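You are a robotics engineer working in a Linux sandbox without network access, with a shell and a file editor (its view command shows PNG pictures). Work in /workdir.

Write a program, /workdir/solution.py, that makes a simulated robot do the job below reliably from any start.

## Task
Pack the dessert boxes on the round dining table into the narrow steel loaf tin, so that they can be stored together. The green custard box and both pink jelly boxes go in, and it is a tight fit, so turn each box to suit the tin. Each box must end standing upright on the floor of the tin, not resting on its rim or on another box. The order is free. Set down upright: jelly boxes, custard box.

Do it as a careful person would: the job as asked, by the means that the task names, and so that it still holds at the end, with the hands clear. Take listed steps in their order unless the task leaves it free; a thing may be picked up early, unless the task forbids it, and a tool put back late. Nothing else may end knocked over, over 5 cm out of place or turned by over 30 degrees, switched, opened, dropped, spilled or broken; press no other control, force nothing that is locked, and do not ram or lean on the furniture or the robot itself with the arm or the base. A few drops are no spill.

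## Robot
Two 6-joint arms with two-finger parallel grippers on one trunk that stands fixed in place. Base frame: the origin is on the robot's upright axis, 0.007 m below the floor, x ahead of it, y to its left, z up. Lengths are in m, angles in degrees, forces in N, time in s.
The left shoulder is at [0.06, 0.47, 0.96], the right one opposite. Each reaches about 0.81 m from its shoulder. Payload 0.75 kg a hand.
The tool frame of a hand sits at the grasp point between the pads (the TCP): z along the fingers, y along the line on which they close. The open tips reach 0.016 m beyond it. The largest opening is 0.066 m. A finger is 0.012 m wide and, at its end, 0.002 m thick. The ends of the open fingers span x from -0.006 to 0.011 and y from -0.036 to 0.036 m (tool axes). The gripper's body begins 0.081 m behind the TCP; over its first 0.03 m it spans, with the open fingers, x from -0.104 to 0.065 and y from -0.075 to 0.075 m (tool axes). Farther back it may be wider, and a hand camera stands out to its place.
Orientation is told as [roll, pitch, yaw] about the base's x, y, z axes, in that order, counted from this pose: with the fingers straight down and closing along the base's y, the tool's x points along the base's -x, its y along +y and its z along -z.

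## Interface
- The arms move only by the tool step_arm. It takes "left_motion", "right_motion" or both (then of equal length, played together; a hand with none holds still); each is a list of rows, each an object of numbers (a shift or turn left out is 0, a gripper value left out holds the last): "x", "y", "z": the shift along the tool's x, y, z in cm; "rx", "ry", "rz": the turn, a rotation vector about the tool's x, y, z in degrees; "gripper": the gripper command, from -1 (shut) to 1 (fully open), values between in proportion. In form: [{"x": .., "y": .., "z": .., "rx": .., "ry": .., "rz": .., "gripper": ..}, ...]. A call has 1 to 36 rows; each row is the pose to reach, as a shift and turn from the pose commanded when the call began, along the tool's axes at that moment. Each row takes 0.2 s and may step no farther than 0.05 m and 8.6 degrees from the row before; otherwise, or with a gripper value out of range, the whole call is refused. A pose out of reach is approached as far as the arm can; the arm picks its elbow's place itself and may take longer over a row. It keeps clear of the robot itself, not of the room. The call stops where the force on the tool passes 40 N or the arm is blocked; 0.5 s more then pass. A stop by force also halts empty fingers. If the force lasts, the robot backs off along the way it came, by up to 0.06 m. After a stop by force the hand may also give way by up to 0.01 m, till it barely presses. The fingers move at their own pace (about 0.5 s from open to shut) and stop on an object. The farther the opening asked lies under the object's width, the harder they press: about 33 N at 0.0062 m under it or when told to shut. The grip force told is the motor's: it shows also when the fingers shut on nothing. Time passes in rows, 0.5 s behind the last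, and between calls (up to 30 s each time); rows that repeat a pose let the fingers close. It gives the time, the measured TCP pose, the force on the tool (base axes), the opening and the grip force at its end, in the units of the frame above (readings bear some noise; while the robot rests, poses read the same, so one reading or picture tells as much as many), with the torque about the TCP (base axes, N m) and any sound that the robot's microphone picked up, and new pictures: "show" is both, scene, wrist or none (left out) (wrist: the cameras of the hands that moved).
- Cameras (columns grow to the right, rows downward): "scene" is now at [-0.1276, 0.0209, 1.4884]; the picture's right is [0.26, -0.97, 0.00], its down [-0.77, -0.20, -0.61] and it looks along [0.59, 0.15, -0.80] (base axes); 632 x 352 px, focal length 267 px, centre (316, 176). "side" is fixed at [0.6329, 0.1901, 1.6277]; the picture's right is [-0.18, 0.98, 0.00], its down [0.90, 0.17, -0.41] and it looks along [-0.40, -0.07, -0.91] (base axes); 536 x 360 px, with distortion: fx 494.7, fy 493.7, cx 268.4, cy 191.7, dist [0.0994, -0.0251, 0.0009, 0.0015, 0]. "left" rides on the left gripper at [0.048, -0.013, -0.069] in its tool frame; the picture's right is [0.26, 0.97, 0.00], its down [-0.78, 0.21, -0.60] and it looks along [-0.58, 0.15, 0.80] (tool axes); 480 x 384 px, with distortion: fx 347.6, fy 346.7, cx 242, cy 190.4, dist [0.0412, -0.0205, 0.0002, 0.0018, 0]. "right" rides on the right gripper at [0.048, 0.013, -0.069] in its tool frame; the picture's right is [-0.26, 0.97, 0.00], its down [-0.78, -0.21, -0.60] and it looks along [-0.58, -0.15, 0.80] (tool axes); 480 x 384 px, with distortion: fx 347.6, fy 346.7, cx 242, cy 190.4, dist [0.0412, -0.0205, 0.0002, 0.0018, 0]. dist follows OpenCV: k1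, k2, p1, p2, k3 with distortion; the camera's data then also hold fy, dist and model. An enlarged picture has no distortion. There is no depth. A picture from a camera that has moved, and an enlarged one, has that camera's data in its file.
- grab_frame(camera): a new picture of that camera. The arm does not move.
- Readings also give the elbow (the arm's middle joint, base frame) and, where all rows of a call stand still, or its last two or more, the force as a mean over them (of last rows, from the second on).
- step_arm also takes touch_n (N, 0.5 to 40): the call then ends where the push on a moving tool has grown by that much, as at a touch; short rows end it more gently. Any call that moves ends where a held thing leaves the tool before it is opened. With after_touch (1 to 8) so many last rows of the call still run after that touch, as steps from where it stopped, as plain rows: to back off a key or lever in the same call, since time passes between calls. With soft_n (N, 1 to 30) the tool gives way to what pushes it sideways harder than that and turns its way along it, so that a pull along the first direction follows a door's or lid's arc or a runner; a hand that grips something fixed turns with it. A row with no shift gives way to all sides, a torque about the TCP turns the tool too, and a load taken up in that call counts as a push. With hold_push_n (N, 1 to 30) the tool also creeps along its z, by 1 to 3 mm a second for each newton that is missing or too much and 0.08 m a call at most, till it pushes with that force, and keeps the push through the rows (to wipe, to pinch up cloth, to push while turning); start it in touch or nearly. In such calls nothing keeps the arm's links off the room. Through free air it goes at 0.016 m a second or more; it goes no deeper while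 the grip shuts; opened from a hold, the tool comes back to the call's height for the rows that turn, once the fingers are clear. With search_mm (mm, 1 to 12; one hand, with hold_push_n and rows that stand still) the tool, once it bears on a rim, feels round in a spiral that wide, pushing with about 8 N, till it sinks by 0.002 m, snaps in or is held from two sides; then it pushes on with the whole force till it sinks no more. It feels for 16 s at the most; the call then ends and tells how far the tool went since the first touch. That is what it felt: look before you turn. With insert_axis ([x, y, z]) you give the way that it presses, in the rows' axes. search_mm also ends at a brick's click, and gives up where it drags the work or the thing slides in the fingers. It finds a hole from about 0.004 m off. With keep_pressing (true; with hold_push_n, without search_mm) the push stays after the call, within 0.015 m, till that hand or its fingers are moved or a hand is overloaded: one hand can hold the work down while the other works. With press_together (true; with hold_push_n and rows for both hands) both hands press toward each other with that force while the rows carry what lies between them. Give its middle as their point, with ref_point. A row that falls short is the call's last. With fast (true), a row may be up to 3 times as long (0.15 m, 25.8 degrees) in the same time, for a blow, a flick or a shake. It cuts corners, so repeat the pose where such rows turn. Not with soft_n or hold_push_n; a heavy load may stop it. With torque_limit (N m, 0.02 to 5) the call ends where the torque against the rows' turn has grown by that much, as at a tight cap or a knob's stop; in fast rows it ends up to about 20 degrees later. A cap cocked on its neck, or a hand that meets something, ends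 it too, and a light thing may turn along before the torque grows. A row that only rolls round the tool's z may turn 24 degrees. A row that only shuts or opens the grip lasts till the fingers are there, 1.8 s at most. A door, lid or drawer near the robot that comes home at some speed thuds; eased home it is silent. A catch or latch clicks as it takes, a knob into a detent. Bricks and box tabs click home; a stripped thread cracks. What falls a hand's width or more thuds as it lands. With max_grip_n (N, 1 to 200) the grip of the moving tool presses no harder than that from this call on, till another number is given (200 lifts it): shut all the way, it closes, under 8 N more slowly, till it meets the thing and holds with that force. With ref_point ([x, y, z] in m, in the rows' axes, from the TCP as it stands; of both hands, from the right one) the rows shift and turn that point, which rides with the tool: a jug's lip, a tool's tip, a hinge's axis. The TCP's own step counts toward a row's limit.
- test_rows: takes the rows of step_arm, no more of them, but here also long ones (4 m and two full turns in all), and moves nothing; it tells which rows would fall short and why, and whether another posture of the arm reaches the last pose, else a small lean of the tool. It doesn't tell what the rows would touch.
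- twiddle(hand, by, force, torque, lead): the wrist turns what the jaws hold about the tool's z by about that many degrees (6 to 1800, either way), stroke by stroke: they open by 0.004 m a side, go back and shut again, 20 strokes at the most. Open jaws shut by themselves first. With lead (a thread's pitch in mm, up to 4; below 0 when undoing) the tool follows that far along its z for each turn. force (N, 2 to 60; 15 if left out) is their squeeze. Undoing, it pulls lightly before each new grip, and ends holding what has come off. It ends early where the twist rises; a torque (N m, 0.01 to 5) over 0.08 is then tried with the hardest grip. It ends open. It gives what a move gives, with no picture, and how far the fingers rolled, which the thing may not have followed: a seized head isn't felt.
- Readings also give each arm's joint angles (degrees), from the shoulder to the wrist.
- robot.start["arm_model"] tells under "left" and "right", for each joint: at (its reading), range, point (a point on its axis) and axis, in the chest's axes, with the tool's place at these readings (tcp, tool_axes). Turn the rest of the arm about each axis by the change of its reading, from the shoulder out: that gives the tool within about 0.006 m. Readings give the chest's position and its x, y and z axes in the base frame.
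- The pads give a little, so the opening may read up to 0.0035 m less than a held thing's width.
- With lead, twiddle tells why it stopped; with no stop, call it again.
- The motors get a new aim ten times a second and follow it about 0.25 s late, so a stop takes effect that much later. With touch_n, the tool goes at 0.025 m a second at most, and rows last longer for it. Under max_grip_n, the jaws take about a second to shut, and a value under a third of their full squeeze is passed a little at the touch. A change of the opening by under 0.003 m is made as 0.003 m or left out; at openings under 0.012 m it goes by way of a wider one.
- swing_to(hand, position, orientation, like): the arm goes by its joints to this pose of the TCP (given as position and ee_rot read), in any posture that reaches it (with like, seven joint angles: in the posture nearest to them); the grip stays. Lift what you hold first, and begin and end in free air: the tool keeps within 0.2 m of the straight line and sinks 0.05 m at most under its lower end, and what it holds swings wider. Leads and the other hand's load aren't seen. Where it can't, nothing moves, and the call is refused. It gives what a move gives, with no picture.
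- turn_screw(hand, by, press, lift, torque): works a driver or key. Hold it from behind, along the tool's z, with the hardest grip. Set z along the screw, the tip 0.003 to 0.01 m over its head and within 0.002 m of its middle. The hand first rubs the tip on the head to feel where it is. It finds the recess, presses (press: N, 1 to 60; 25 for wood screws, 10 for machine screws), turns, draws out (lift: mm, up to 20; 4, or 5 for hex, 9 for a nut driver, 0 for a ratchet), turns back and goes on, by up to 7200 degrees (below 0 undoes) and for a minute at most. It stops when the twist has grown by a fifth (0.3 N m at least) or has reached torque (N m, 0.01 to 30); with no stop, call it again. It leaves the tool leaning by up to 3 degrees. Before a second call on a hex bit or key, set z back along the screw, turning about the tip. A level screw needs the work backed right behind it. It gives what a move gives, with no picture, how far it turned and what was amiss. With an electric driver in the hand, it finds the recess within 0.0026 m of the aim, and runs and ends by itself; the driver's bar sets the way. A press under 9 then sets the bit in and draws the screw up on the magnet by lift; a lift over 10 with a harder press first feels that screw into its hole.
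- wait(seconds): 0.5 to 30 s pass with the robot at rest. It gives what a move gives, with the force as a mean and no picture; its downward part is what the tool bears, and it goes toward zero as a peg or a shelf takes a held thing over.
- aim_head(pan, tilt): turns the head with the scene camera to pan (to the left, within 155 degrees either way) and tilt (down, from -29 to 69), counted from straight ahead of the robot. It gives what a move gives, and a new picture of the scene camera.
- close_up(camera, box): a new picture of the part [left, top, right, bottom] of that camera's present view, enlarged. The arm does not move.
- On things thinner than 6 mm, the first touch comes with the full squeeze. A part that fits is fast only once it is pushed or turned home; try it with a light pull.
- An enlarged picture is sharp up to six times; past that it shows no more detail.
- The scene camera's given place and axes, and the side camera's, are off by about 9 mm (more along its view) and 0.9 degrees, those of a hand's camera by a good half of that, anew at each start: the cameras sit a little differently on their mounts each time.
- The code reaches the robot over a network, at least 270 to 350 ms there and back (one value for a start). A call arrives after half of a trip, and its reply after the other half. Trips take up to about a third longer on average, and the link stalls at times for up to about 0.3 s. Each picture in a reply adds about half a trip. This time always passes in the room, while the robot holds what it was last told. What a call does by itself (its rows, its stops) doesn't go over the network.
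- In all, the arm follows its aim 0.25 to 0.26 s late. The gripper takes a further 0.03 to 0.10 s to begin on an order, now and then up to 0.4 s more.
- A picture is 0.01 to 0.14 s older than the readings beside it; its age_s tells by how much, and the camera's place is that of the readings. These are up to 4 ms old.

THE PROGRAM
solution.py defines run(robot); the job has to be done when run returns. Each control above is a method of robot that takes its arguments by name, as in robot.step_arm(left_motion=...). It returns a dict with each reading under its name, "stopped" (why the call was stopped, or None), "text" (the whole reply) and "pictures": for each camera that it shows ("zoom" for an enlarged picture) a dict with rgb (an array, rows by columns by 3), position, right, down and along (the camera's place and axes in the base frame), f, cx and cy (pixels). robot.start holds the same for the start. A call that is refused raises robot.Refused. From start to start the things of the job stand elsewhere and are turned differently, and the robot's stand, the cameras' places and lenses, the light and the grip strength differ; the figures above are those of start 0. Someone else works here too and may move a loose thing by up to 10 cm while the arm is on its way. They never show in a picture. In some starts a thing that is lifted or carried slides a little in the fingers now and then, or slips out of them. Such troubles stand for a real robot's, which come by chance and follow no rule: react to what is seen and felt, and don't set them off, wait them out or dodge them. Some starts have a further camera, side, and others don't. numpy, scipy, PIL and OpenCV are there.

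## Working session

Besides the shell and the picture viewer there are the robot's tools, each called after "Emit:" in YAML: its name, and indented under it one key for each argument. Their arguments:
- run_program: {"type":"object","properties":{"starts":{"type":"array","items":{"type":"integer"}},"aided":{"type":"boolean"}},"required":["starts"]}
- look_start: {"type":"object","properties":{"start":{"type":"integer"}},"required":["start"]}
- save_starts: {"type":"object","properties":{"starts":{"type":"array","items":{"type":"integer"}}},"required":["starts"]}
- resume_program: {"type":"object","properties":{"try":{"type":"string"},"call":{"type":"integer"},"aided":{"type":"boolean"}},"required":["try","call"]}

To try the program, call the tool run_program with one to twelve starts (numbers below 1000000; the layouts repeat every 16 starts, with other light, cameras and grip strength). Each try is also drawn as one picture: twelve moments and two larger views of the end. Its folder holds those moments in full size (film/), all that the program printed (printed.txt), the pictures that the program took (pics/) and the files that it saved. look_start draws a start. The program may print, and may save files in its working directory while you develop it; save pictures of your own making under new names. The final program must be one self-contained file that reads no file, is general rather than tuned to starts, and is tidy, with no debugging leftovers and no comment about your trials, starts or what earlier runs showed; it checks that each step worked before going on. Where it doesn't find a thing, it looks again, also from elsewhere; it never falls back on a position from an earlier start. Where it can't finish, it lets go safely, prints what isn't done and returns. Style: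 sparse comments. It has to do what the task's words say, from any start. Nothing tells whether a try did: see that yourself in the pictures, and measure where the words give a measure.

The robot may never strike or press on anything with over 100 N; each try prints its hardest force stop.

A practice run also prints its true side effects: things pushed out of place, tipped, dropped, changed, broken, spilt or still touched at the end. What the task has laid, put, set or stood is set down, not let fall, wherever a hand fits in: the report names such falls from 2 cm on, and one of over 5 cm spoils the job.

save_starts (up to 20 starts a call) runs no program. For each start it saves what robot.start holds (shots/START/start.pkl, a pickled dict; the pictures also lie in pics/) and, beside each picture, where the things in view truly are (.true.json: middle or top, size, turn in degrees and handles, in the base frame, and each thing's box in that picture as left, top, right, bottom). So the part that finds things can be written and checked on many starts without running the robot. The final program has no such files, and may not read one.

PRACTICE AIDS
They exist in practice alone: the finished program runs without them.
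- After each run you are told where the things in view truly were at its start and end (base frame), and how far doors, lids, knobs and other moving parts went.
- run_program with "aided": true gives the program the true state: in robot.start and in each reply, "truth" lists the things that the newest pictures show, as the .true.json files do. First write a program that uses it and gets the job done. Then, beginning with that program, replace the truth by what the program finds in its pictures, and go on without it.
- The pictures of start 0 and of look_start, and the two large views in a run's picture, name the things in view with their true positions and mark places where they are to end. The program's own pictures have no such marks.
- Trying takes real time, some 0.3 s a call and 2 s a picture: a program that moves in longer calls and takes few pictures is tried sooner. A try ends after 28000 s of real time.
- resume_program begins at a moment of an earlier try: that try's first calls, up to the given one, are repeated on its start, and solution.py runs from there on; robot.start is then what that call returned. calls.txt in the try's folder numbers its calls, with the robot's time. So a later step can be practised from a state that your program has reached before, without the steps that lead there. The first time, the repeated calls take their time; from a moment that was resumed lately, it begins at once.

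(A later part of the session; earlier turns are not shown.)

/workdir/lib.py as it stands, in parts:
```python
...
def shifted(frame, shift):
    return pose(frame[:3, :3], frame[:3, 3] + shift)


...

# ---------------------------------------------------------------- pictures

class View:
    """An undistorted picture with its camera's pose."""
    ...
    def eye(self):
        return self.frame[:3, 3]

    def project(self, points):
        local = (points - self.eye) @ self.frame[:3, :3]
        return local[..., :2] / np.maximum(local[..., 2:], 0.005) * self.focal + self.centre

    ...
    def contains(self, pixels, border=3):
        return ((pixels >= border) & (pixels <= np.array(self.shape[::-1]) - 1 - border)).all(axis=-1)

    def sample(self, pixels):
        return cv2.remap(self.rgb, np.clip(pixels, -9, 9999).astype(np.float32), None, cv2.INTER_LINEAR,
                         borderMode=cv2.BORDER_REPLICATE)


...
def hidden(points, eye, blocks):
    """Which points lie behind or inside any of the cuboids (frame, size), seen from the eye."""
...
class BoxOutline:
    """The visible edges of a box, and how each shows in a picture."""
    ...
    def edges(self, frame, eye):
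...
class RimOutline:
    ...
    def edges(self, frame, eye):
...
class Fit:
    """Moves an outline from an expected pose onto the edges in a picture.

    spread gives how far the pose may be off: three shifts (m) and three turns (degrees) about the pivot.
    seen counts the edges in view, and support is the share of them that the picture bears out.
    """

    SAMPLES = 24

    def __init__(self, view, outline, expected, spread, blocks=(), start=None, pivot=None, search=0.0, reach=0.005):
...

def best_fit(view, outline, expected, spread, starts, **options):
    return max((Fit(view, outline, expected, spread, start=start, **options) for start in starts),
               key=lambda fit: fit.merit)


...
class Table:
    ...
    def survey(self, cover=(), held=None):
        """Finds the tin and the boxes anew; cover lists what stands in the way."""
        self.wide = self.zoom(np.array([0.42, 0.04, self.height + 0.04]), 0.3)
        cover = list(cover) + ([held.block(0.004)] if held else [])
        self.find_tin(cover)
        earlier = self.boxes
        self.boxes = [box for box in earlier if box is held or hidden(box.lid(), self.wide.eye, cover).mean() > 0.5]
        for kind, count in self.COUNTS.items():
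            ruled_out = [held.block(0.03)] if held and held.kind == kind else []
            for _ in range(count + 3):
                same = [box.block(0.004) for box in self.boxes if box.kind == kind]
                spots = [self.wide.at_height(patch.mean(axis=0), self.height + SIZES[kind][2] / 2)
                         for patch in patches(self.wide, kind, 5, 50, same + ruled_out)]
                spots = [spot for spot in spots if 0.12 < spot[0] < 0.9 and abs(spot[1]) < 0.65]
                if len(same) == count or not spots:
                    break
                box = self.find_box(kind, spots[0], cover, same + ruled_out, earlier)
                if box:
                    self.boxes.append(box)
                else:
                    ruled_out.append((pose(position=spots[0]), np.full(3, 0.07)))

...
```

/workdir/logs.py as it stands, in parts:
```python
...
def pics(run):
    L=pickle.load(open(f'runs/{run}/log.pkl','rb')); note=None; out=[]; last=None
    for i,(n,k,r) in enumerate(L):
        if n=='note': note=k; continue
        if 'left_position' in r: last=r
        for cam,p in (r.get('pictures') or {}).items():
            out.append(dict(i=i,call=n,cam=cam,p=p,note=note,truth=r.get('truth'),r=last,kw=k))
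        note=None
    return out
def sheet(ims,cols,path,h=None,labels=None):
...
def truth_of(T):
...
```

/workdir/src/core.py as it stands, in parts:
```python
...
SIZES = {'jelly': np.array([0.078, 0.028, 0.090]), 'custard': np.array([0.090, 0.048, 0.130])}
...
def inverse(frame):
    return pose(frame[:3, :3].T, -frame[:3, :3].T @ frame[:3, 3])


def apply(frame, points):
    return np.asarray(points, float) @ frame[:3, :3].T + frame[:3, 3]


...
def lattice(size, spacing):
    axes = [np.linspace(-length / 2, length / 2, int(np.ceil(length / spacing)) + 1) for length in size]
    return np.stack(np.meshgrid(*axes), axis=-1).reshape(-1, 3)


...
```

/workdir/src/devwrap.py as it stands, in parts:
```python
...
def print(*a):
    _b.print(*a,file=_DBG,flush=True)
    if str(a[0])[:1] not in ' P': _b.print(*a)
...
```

View /tmp/a.png

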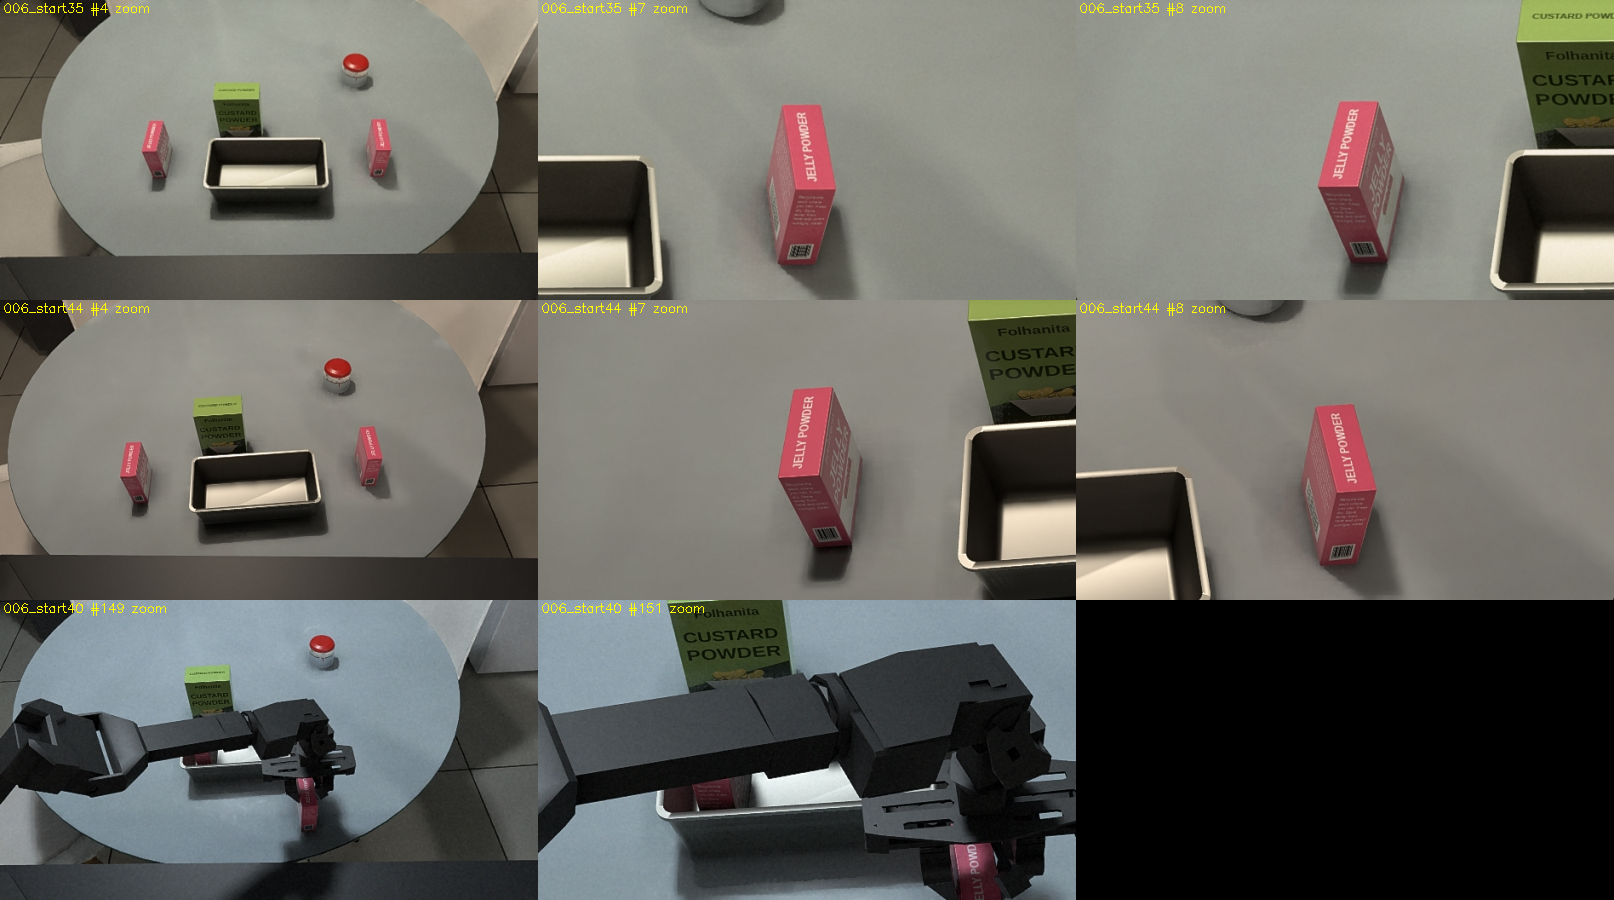

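```bash
cd /workdir && for s in 34 36 37 38 39 40 41 42 43 45; do echo "== $s: $(grep PLAN runs/006_start$s/dbg.txt | head -5 | cut -d' ' -f2,4-13 | tr '\n' ';')"; done; echo; grep -B14 -m1 "!! 97" runs/006_start41/dbg.txt; grep -A8 -m1 "!! 97" runs/006_start41/dbg.txt | tail -8;  echo; grep -E "held|bias|Looking" runs/006_start36/dbg.txt | head -14; echo;  grep -E "held|bias|Looking|approach|sight" runs/006_start43/dbg.txt | sed -n '8,44p'
```

```text
== 34: #8 jelly 1.82 left 180 0 0.018 1 <375 104 813;#63 jelly 1.94 right 180 0 0.018 -1 <367 -42 813;#120 custard 2.48 left 0 -25 0.018 0 <371 32 833;
== 36: #8 jelly 1.87 left 180 0 0.018 1 <326 158 790;#115 jelly 1.88 left 180 0 0.018 1 <326 158 790;#186 jelly 1.89 left 0 0 0.018 1 <326 158 790;#214 jelly 1.88 left 180 0 0.018 1 <326 158 790;#269 jelly 1.99 right 0 0 0.018 -1 <337 12 790;
== 37: #8 jelly 1.75 left 0 0 0.018 1 <439 191 787;#62 jelly 8.13 right 0 5 0.018 None <300 0 783;#97 jelly 3.44 left 0 0 0.018 -1 <448 45 787;#123 jelly 3.35 left 0 0 0.018 -1 <448 45 787;#152 jelly 3.32 left 0 0 0.018 -1 <448 45 787;
== 38: #8 jelly 1.84 right 180 0 0.018 -1 <381 -68 800;#63 jelly 1.86 right 180 0 0.018 -1 <378 -69 800;#111 jelly 1.95 left 0 0 0.018 1 <366 77 800;#167 custard 2.71 left 0 -25 0.018 0 <372 1 820;
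== 39: #8 jelly 1.81 left 180 0 0.018 1 <334 184 806;#60 jelly 4.23 right 180 0 0.018 -1 <338 38 806;#119 custard 0.807 left 180 -5 0.018 0 <336 113 826;
== 40: #8 jelly 1.8 left 0 0 0.018 1 <416 168 785;#65 jelly 9.9 right 180 5 0.018 None <300 -40 781;#130 jelly 5.33 left 180 0 0.018 -1 <428 23 785;#163 jelly 7.05 left 0 -15 0.003 -1 <428 23 785;#193 jelly 7.5 left 0 -15 0.003 -1 <428 23 785;
== 41: #8 jelly 1.76 left 180 0 0.018 1 <402 149 792;#70 jelly 4.32 right 180 0 0.018 -1 <397 3 792;#125 jelly 3.72 right 180 0 0.018 -1 <397 3 792;#187 custard 2.35 left 0 -20 0.018 0 <400 74 812;
== 42: #8 jelly 1.88 left 0 0 0.018 1 <324 124 781;#79 jelly 1.94 right 180 0 0.018 -1 <324 -22 781;#129 jelly 2.39 left 180 0 0.018 1 <324 124 781;#187 custard 1.07 left 180 0 0.018 0 <324 49 801;
== 43: #8 jelly 1.79 left 0 0 0.018 1 <395 173 788;#66 jelly 7.95 right 0 -20 0.003 -1 <404 27 788;#127 jelly 6.28 right 180 -5 0.018 None <260 0 784;#201 jelly 2.19 left 180 0 0.018 -1 <404 27 788;#220 jelly 2.07 left 0 0 0.018 -1 <404 27 788;
== 45: #8 jelly 1.79 left 180 0 0.018 1 <387 186 791;#61 jelly 6.4 right 180 -5 0.018 None <260 -40 787;#107 jelly 2.16 left 180 0 0.018 -1 <398 40 791;#135 jelly 2.11 left 180 0 0.018 -1 <398 40 791;#163 jelly 2.11 left 180 0 0.018 -1 <398 40 791;

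 #70 PLAN jelly 4.32 right 180 0 0.018 -1 <397 3 792 y177.8>
 #72 sight [-4.3 9.8 3.9|1.0 -1.5 -0.9] 1 7
 #74 approach 0.053 [-1.0 -2.3 -2.2|0.4 -0.9 0.8] 0.943 6.38
 #77 approach 0.048 [0.7 -1.3 -0.4|-3.5 0.3 -0.1] 0.972 5.17
 #80 approach 0 [-2.4 -0.3 0.1|2.2 0.2 0.7] 0.938 7.21
 #80 bias [17.2 -3.4 -1.2|-0.2 1.8 -0.5]
 #82 hold [-0.6 0.4 0.3|1.9 0.2 -0.1] 0.901 4.54 0.0276
 #84 tin <400 76 778 y87.8> 0.984 8
 #85 box custard <533 131 807 y87.3> 0.942 0.636
 #86 box jelly <405 148 793 y179.3> 0.86 0.321
 #89 hold [-0.2 0.7 0.3|0.6 0.0 0.1] 0.824 4.46 0.0276
 #95 hold [0.7 -1.8 -0.7|-3.0 -0.3 -0.7] 0.937 5.12 0.0276
 #96 rim [-0.7 0.1 0.0|0.0 -0.0 -0.3] 0.994 7.17
 #96 held [0.8 -0.5 -0.1|-0.1 -0.7 0.5] 0.85 5.5 off [2.1 -1.5 4.2|-2.8 -1.2 -0.1]
!! 97 ['stopped in row 2 (right hand): the force on the tool passed its limit at 40 N (the readings are from after the stop); the commanded pose is now the measured one']
 #100 hold [0.0 -0.4 0.1|0.2 -0.0 -0.3] 0.943 4.67 0.0276
 #104 hold [-0.1 -0.1 0.0|0.5 -0.1 0.3] 0.891 4.71 0.0276
 #105 lower 0.0189 [-0.8 -1.3 0.1|-0.0 0.2 0.2] 1.9
 #106 lower 0.012 [-0.4 -0.3 -1.6|-0.1 0.2 -0.4] 2.3
 #107 hold [-0.4 1.3 0.4|1.3 0.4 0.4] 0.9 4.5 0.0276
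 #114 touch 0.0109 0.00806 0.00665 0.00555 0.00166 0.000649 0.00024 0.000136 [1.5 4.2 0.1|1.6 0.1 0.1]
 #117 up [-0.6 -1.1 -46.2|-0.7 0.5 0.1]
Looking again: stopped in row 2 (right hand): the force on the tool passed its limit at 40 N (the readings are from after the stop); the commanded pose is now the measured one

 #19 bias [12.5 -11.2 -8.2|-3.5 0.2 3.1]
 #32 held [14.3 8.3 0.3|0.5 -0.3 0.3] 0.884 3.5 off [15.6 9.2 -1.1|1.6 -1.0 1.0]
 #36 held [-16.0 -4.4 -0.2|0.6 2.6 0.5] 0.871 6 off [-17.0 -5.0 -0.5|0.6 2.8 0.8]
 #39 held [16.3 5.7 0.3|-0.8 -0.7 -0.2] 0.886 3.46 off [15.2 6.3 1.1|-1.0 -0.7 0.3]
 #43 held [-16.8 -5.2 -0.4|0.6 0.8 0.9] 0.82 6.08 off [-16.6 -5.9 0.1|0.5 0.7 0.2]
 #47 held [17.0 5.5 0.3|-0.9 -0.7 -0.4] 0.856 3.46 off [17.5 5.3 -0.4|-1.1 -0.8 -0.3]
 #51 held [-17.0 -5.1 -0.4|0.8 0.6 0.5] 0.823 6.08 off [-16.8 -5.2 0.4|0.8 0.6 0.1]
Looking again: the jelly box could not be lined up with its place
 #128 bias [12.5 -10.7 -8.4|-3.2 0.2 2.6]
 #140 held [15.8 8.8 0.4|0.4 -0.1 -0.3] 0.879 3.5 off [15.9 5.7 2.3|-1.6 -0.1 0.4]
 #143 held [-17.5 -5.5 -0.3|0.3 2.4 1.1] 0.869 6 off [-16.6 -5.7 -0.9|0.4 2.3 1.3]
 #148 held [16.4 5.4 0.3|-0.7 -0.6 -0.3] 0.877 3.46 off [15.8 6.4 -0.8|-0.4 -0.6 -0.3]
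 #153 held [-16.6 -4.9 -0.4|0.8 0.7 0.8] 0.84 6.04 off [-17.4 -5.3 -0.3|0.6 0.6 1.2]
 #158 held [16.7 5.2 0.3|-0.7 -0.6 -0.2] 0.872 3.46 off [18.0 5.1 -0.2|-0.7 -0.7 -0.7]

 #38 held [-0.0 -2.0 0.0|-1.5 -0.0 -1.7] 0.908 5.67 off [0.5 -2.2 1.0|-1.5 -0.2 -1.5]
 #68 sight [11.4 -1.2 -0.3|0.4 -1.4 4.1] 1 4
 #70 approach 0.038 [-5.3 4.1 0.0|-2.9 -0.5 0.8] 0.92 7
 #73 approach 0.033 [0.9 0.9 0.8|-0.5 1.0 0.0] 0.991 7
 #76 approach 0 [-1.6 1.5 0.2|0.1 -0.1 0.4] 0.949 6.92
 #76 bias [17.3 -10.9 -16.5|2.8 0.9 -5.4]
 #89 held [-2.2 -0.4 -0.0|-0.3 0.0 0.3] 0 1 off [-2.0 -1.4 0.3|-1.1 -1.7 -0.3]
 #91 held [-2.7 -0.4 -0.0|-0.4 0.1 0.3] 0 1 off [-2.3 -1.2 0.4|-0.6 -2.0 -0.4]
 #93 held [-2.7 -0.4 -0.0|-0.3 0.1 0.3] 0 1 off [-2.3 -1.1 0.5|-0.5 -2.1 -0.4]
 #95 held [-2.8 -0.4 -0.0|-0.4 0.1 0.3] 0 1 off [-2.4 -1.1 0.5|-0.5 -2.1 -0.4]
 #97 held [-2.8 -0.4 -0.0|-0.3 0.1 0.3] 0 1 off [-2.4 -1.1 0.5|-0.5 -2.1 -0.5]
 #99 held [-2.7 -0.4 -0.0|-0.3 0.1 0.2] 0 1 off [-2.3 -1.1 0.5|-0.5 -2.1 -0.5]
Looking again: the jelly box could not be lined up with its place
 #129 sight [9.2 -13.8 -3.3|-7.1 -5.9 2.7] 0.982 7
 #131 approach 0.053 [-5.3 1.2 0.2|0.3 0.6 0.5] 1 2.71
 #136 approach 0.048 [-0.6 0.8 0.5|0.4 0.3 0.1] 1 2.83
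 #140 approach 0 [-3.0 1.7 0.1|-0.6 0.2 -0.1] 0.96 4
 #142 approach 0 [0.7 -3.8 -3.6|-4.6 0.3 0.4] 0.819 5.21
 #144 approach 0 [-0.4 0.6 0.7|-1.1 0.2 -0.4] 0.875 4.5
 #144 bias [19.6 -0.9 -11.0|12.5 4.4 -3.5]
 #160 held [12.7 -6.2 0.1|-1.3 -1.1 0.8] 0.906 3.67 off [12.5 -4.3 1.2|-1.2 -0.8 0.6]
 #165 held [6.4 1.2 0.2|-0.7 1.7 0.6] 0.924 3.67 off [6.4 1.2 -0.3|-0.6 1.7 0.7]
 #168 held [0.6 13.1 -0.8|3.3 -1.4 -0.4] 0.926 3.96 off [0.4 -0.9 -1.3|-5.1 -1.4 0.2]
 #171 held [4.2 -4.0 0.1|1.0 1.3 -0.3] 0.919 3.83 off [3.2 -3.6 0.9|0.6 1.8 -0.7]
 #175 held [-1.8 0.0 0.2|0.0 2.2 -0.4] 0.939 3.88 off [-1.4 -0.2 0.4|0.2 2.2 -0.1]
 #203 sight [31.3 10.2 -18.9|-1.6 -17.3 1.3] 0.859 9
 #205 approach 0.053 [1.6 -7.2 0.0|-0.1 -0.1 0.1] 0.723 2.58
 #207 approach 0.048 [-0.1 2.3 0.6|0.3 0.2 -1.7] 0.727 2.71
 #211 approach 0 [-5.9 1.8 -4.4|-0.2 -1.1 0.3] 0.392 3.75
Looking again: the jelly box is not between the fingers
 #222 sight [-29.4 4.9 -0.6|3.0 1.3 4.1] 0.981 3.21
 #224 approach 0.053 [-0.6 -1.9 0.1|-0.1 -0.0 -0.1] 1 2.92
 #226 approach 0.048 [0.0 -0.3 0.1|-0.1 -0.4 0.1] 1 3.54
 #228 approach 0 [0.6 -1.1 -1.1|0.3 -0.9 -0.2] 0.887 5.29
 #228 bias [50.6 -6.1 -14.3|-3.1 0.1 -3.9]
Looking again: the tin is not to be seen
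 #247 sight [16.3 6.8 -11.6|-0.5 -12.8 1.4] 0.897 9
```

```bash
cd /workdir && cat > fits.py <<'E'
import pickle,sys,glob
from logs import *
import lib
from lib import *
def cases(run):
    """logged fits of a run, with call number, picture, truth"""
    L=pickle.load(open(f'runs/{run}/log.pkl','rb')); n=-1; out=[]; pic=None; truth=None; tin=None; last=None; tt=None
    for j,(name,k,r) in enumerate(L):
        if name!='note':
            n+=1
            if 'left_position' in r: last=r
            for cam,p in (r.get('pictures') or {}).items():
                pic=(cam,p); truth=r.get('truth')
                if truth and truth_of(truth)['tin']: tt=truth_of(truth)['tin'][0]
        elif k[0]=='tin' and k[2]>.66 and k[3]>2.5: tin=k[1]
        elif k[0] in('best_fit','find_box'):
            nxt=L[j+1][1][0] if j+1<len(L) and L[j+1][0]=='note' else ''
            out.append(dict(run=run,n=n,what=nxt if k[0]=='best_fit' else 'box',cam=pic[0],p=pic[1],truth=truth,tin=tin,true_tin=tt,last=last,**{('tin_' if a=='tin' else a):b for a,b in k[1].items()}))
    return out
def overlay(view,kind,frames,blocks=()):
    m=np.ascontiguousarray((255*(np.clip(view.rgb,0,255)/255)**.7).astype(np.uint8))
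    for fr,col in zip(frames,[(255,255,0),(0,255,0),(0,255,255)]):
        if fr is None: continue
        for ends,_,st in BoxOutline(kind).edges(fr,view.eye):
            P=np.linspace(ends[0],ends[1],14)
            for q,h in zip(view.project(P),hidden(P,view.eye,blocks)):
                if np.abs(q).max()<3000 and (not h or col[0]): cv2.circle(m,tuple(int(t) for t in np.round(q)),1,(0,80,255) if h else col,-1)
    return m
def true_frame(c):
    if not c['truth']: return None
    T=truth_of(c['truth'])[c['kind']]
    if not T: return None
    ref=c.get('expected'); ref=c['spot'] if ref is None else ref[:3,3]
    if c['cam']=='zoom': T=[shifted(t,c['tin'][:3,3]-c['true_tin'][:3,3]) for t in T]
    t=min(T,key=lambda t:np.linalg.norm(t[:3,3]-ref))
    return t if np.linalg.norm(t[:3,3]-ref)<.07 else None
if __name__=='__main__':
    ims=[];labs=[]
    for a in sys.argv[3:]:
        run,calls=a.split(':'); C=cases(run)
        for n in map(int,calls.split(',')):
            c=[c for c in C if c['n']==n][0]
            ims.append(overlay(View(c['p'],c.get('frame')),c['kind'],[c['result'],true_frame(c) if c['cam']=='zoom' else None],c['options'].get('blocks',()) if 'options' in c else c['cover']))
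            labs.append(f"{run} #{n} {c['what']} {c['cam']}")
    sheet(ims,int(sys.argv[2]),sys.argv[1],labels=labs)
E
python3 fits.py /tmp/a.png 3 006_start36:32,36 006_start43:89,160,168,203,211,222,247; sed -n 96,98p runs/006_start41/calls.txt; python3 - <<'E'
import pickle
L=[x for x in pickle.load(open('/workdir/runs/006_start41/log.pkl','rb')) if x[0]!='note']
for n in (92,93,94,97,98): print(n,L[n][1]); print({k:v for k,v in L[n][2].items() if k.startswith('right') and k not in('right_elbow','right_width','right_finger_force')})
E
```

```text
96 134.4 s close_up
97 137.2 s step_arm
98 138.2 s step_arm
92 {'right_motion': [{'x': -0.1219, 'y': 0.0458, 'z': -0.8049, 'rx': -0.7468, 'ry': -0.0812, 'rz': 0.2248}, {'x': -0.1219, 'y': 0.0458, 'z': -0.8049, 'rx': -0.7468, 'ry': -0.0812, 'rz': 0.2248}]}
{'right_position': [0.3828, 0.0073, 0.91], 'right_ee_rot': [-4.3, -2.7, -2.3], 'right_ft_force': [8.6, 11.9, -1.9], 'right_torque': [-0.09, -0.01, -0.03], 'right_joint angles': [57.5, 58.9, 0.0, 22.4, -4.5, 101.0, 59.0], "right joints allow a turn about the tool's z of": [110.0, -230.0]}
93 {'right_motion': [{'x': 0.2261, 'y': -0.0766, 'z': 1.3428, 'rx': 1.161, 'ry': 0.7442, 'rz': -0.1563}, {'x': 0.2261, 'y': -0.0766, 'z': 1.3428, 'rx': 1.161, 'ry': 0.7442, 'rz': -0.1563}]}
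{'right_position': [0.3819, 0.0067, 0.9021], 'right_ee_rot': [-4.8, -2.3, -2.2], 'right_ft_force': [12.6, 19.5, 1.5], 'right_torque': [-0.27, 0.21, 0.03], 'right_joint angles': [57.5, 59.2, 0.0, 23.4, -4.4, 100.5, 59.0], "right joints allow a turn about the tool's z of": [110.0, -230.0]}
94 {'right_motion': [{'x': -0.0371, 'y': 0.0064, 'z': -0.1227, 'rx': 0.0118, 'ry': 0.0185, 'rz': 0.0955}, {'x': -0.0371, 'y': 0.0064, 'z': -0.1227, 'rx': 0.0118, 'ry': 0.0185, 'rz': 0.0955}]}
{'right_position': [0.3822, 0.0075, 0.9108], 'right_ee_rot': [-4.2, -2.6, -2.3], 'right_ft_force': [-11.0, -17.1, -5.8], 'right_torque': [0.36, -0.14, 0.06], 'right_joint angles': [57.5, 58.8, 0.0, 22.5, -4.4, 101.0, 59.1], "right joints allow a turn about the tool's z of": [110.0, -230.0]}
97 {'right_motion': [{'x': 0.1077, 'y': -0.0042, 'z': -0.4972, 'rx': -3.5182, 'ry': 0.8077, 'rz': -0.1088}, {'x': 0.1077, 'y': -0.0042, 'z': -0.4972, 'rx': -3.5182, 'ry': 0.8077, 'rz': -0.1088}]}
{'right_position': [0.3773, 0.0081, 0.8947], 'right_ee_rot': [-2.6, -0.7, -2.1], 'right_ft_force': [12.3, 18.2, 3.2], 'right_torque': [-0.29, 0.28, 0.01], 'right_joint angles': [57.1, 55.3, 0.0, 32.3, -1.9, 94.3, 59.1], "right joints allow a turn about the tool's z of": [110.0, -230.0]}
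98 {'right_motion': [{'x': 0.0, 'y': 0.0, 'z': 0.0, 'rx': 0.0, 'ry': 0.0, 'rz': 0.0}]}
{'right_position': [0.3773, 0.008, 0.8945], 'right_ee_rot': [-2.6, -0.7, -2.1], 'right_ft_force': [-9.3, -15.4, -5.9], 'right_mean force': [-9.69, -15.49, -5.68], 'right_torque': [0.33, -0.15, 0.01], 'right_joint angles': [57.1, 55.2, 0.0, 32.5, -1.9, 94.2, 59.1], "right joints allow a turn about the tool's z of": [110.0, -230.0]}
```

View /tmp/a.png

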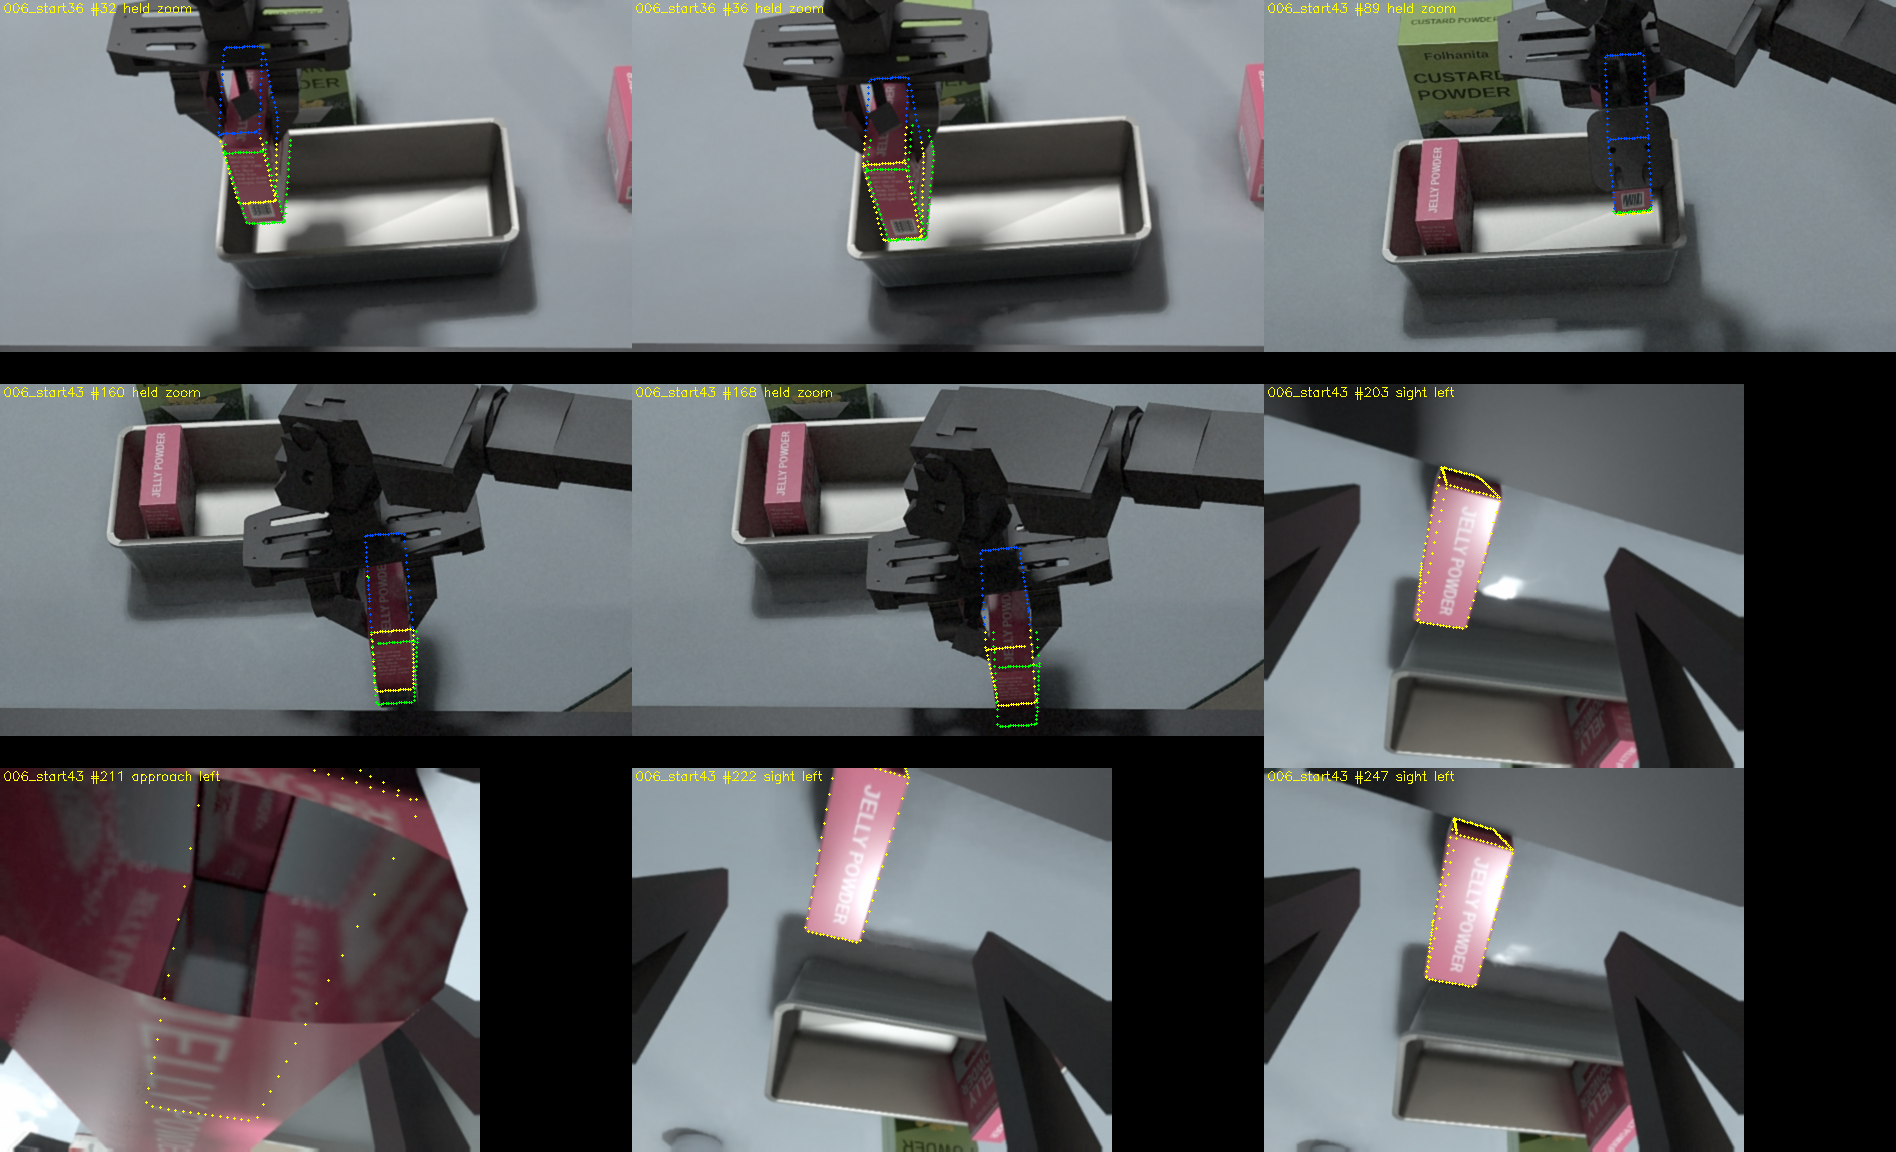

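```bash
cd /workdir && nproc && free -g | head -2 && cat > c1.py <<'E'
from fits import *
for run in sorted(r.split('/')[1] for r in glob.glob('runs/006_*')):
    C=cases(run)
    L=[x for x in pickle.load(open(f'runs/{run}/log.pkl','rb')) if x[0]!='note']
    W=View(L[4][2]['pictures']['zoom']); med=np.median(W.rgb[60:280,100:530].reshape(-1,3),axis=0)
    def face(c,ax,sg):
        v=View(c['p'],c.get('frame')); s=SIZES[c['kind']]; f=c['result']
        if f is None: f=true_frame(c)
        if sg==0: sg=np.sign(apply(inverse(f),v.eye)[ax])
        e=np.eye(3)[ax]; P=apply(f,lattice(s*(1-e)*.85,.004)+e*s*sg/2); q=v.project(P); q=q[v.contains(q)]
        return np.median(v.sample(q[None])[0],axis=0)
    j=[c for c in C if c['what']=='box' and c['kind']=='jelly'][0]; cu=[c for c in C if c['what']=='box' and c['kind']=='custard'][0]
    def hj(c): return (c[2]-c[1])/(c[0]-c[1])
    def hc(c): return (c[0]-c[2])/(c[1]-c[2])
    r=W.rgb[:120].reshape(-1,3); d=np.median(r[np.argsort(-(r[:,0]-2*r[:,1]))[:60]],axis=0)
    g=med.mean()/med
    out=f"{run[9:]} tab {med.round()} jt {hj(face(j,2,1)):.2f}>{hj(face(j,2,1)*g):.2f} jf {hj(face(j,0,0)):.2f}>{hj(face(j,0,0)*g):.2f} dial {hj(d):.2f}>{hj(d*g):.2f} ct {hc(face(cu,2,1)):.2f}>{hc(face(cu,2,1)*g):.2f} cf {hc(face(cu,1,0)):.2f}>{hc(face(cu,1,0)*g):.2f}"
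    for side in ('left','right'):
        for c in [c for c in C if c['what']=='sight' and c['cam']==side][:1]:
            v=View(c['p']); px=v.rgb.reshape(-1,3); px=px[px.min(axis=1)>np.percentile(px.min(axis=1),50)]; m=np.median(px,axis=0); g=m.mean()/m; h=hj if c['kind']=='jelly' else hc
            out+=f" |{side[0]} {m.round()} {h(face(c,2,1)):.2f}>{h(face(c,2,1)*g):.2f}"
    print(out)
E
python3 c1.py
```

```text
2
               total        used        free      shared  buff/cache   available
Mem:               3           0           3           0           0           3
34 tab [116. 130. 138.] jt 0.29>0.19 jf 0.23>0.14 dial -0.02>-0.03 ct 0.48>0.73 cf 0.65>0.86 |l [127. 143. 154.] 0.36>0.16 |r [136. 145. 144.] 0.21>0.19
35 tab [147. 148. 137.] jt 0.13>0.19 jf 0.08>0.15 dial -0.06>-0.05 ct 0.74>0.72 cf 0.77>0.76 |l [201. 209. 204.] 0.65>0.71
36 tab [125. 133. 139.] jt 0.25>0.19 jf 0.20>0.14 dial -0.03>-0.04 ct 0.59>0.73 cf 0.73>0.84 |l [159. 170. 177.] 0.23>0.14 |r [133. 142. 148.] 0.27>0.20
37 tab [119. 129. 135.] jt 0.27>0.20 jf 0.21>0.14 dial -0.02>-0.03 ct 0.58>0.74 cf 0.69>0.83 |l [162. 177. 182.] 0.24>0.16 |r [131. 143. 149.] 0.28>0.20
38 tab [116. 130. 134.] jt 0.25>0.18 jf 0.26>0.17 dial -0.04>-0.04 ct 0.52>0.73 cf 0.62>0.81 |l [147. 160. 166.] 0.22>0.15 |r [132. 143. 147.] 0.27>0.20
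39 tab [129. 140. 150.] jt 0.30>0.20 jf 0.27>0.14 dial -0.02>-0.03 ct 0.52>0.71 cf 0.72>0.88 |l [117. 125. 132.] 0.22>0.10 |r [126. 135. 144.] 0.29>0.20
40 tab [132. 148. 157.] jt 0.31>0.20 jf 0.28>0.16 dial -0.02>-0.03 ct 0.49>0.74 cf 0.62>0.86 |l [143. 166. 187.] 0.41>0.20 |r [159. 172. 179.] 0.28>0.21
41 tab [132. 144. 149.] jt 0.25>0.18 jf 0.22>0.16 dial -0.03>-0.04 ct 0.56>0.74 cf 0.61>0.78 |l [150. 162. 165.] 0.24>0.17 |r [142. 151. 159.] 0.27>0.19
42 tab [117. 126. 132.] jt 0.26>0.18 jf 0.21>0.14 dial -0.03>-0.04 ct 0.57>0.74 cf 0.74>0.88 |l [140. 142. 143.] 0.19>0.18 |r [114. 125. 133.] 0.29>0.19
43 tab [ 96. 107. 112.] jt 0.27>0.19 jf 0.24>0.15 dial -0.02>-0.03 ct 0.53>0.74 cf 0.67>0.87 |l [142. 159. 167.] 0.29>0.16 |r [140. 153. 161.] 0.29>0.20
44 tab [137. 133. 124.] jt 0.13>0.19 jf 0.09>0.18 dial -0.06>-0.05 ct 0.80>0.73 cf 0.85>0.79 |l [160. 160. 153.] 0.74>0.73
45 tab [139. 161. 178.] jt 0.40>0.21 jf 0.35>0.16 dial -0.01>-0.03 ct 0.36>0.72 cf 0.49>0.79 |l [131. 144. 157.] 0.32>0.16 |r [167. 182. 194.] 0.31>0.20
```

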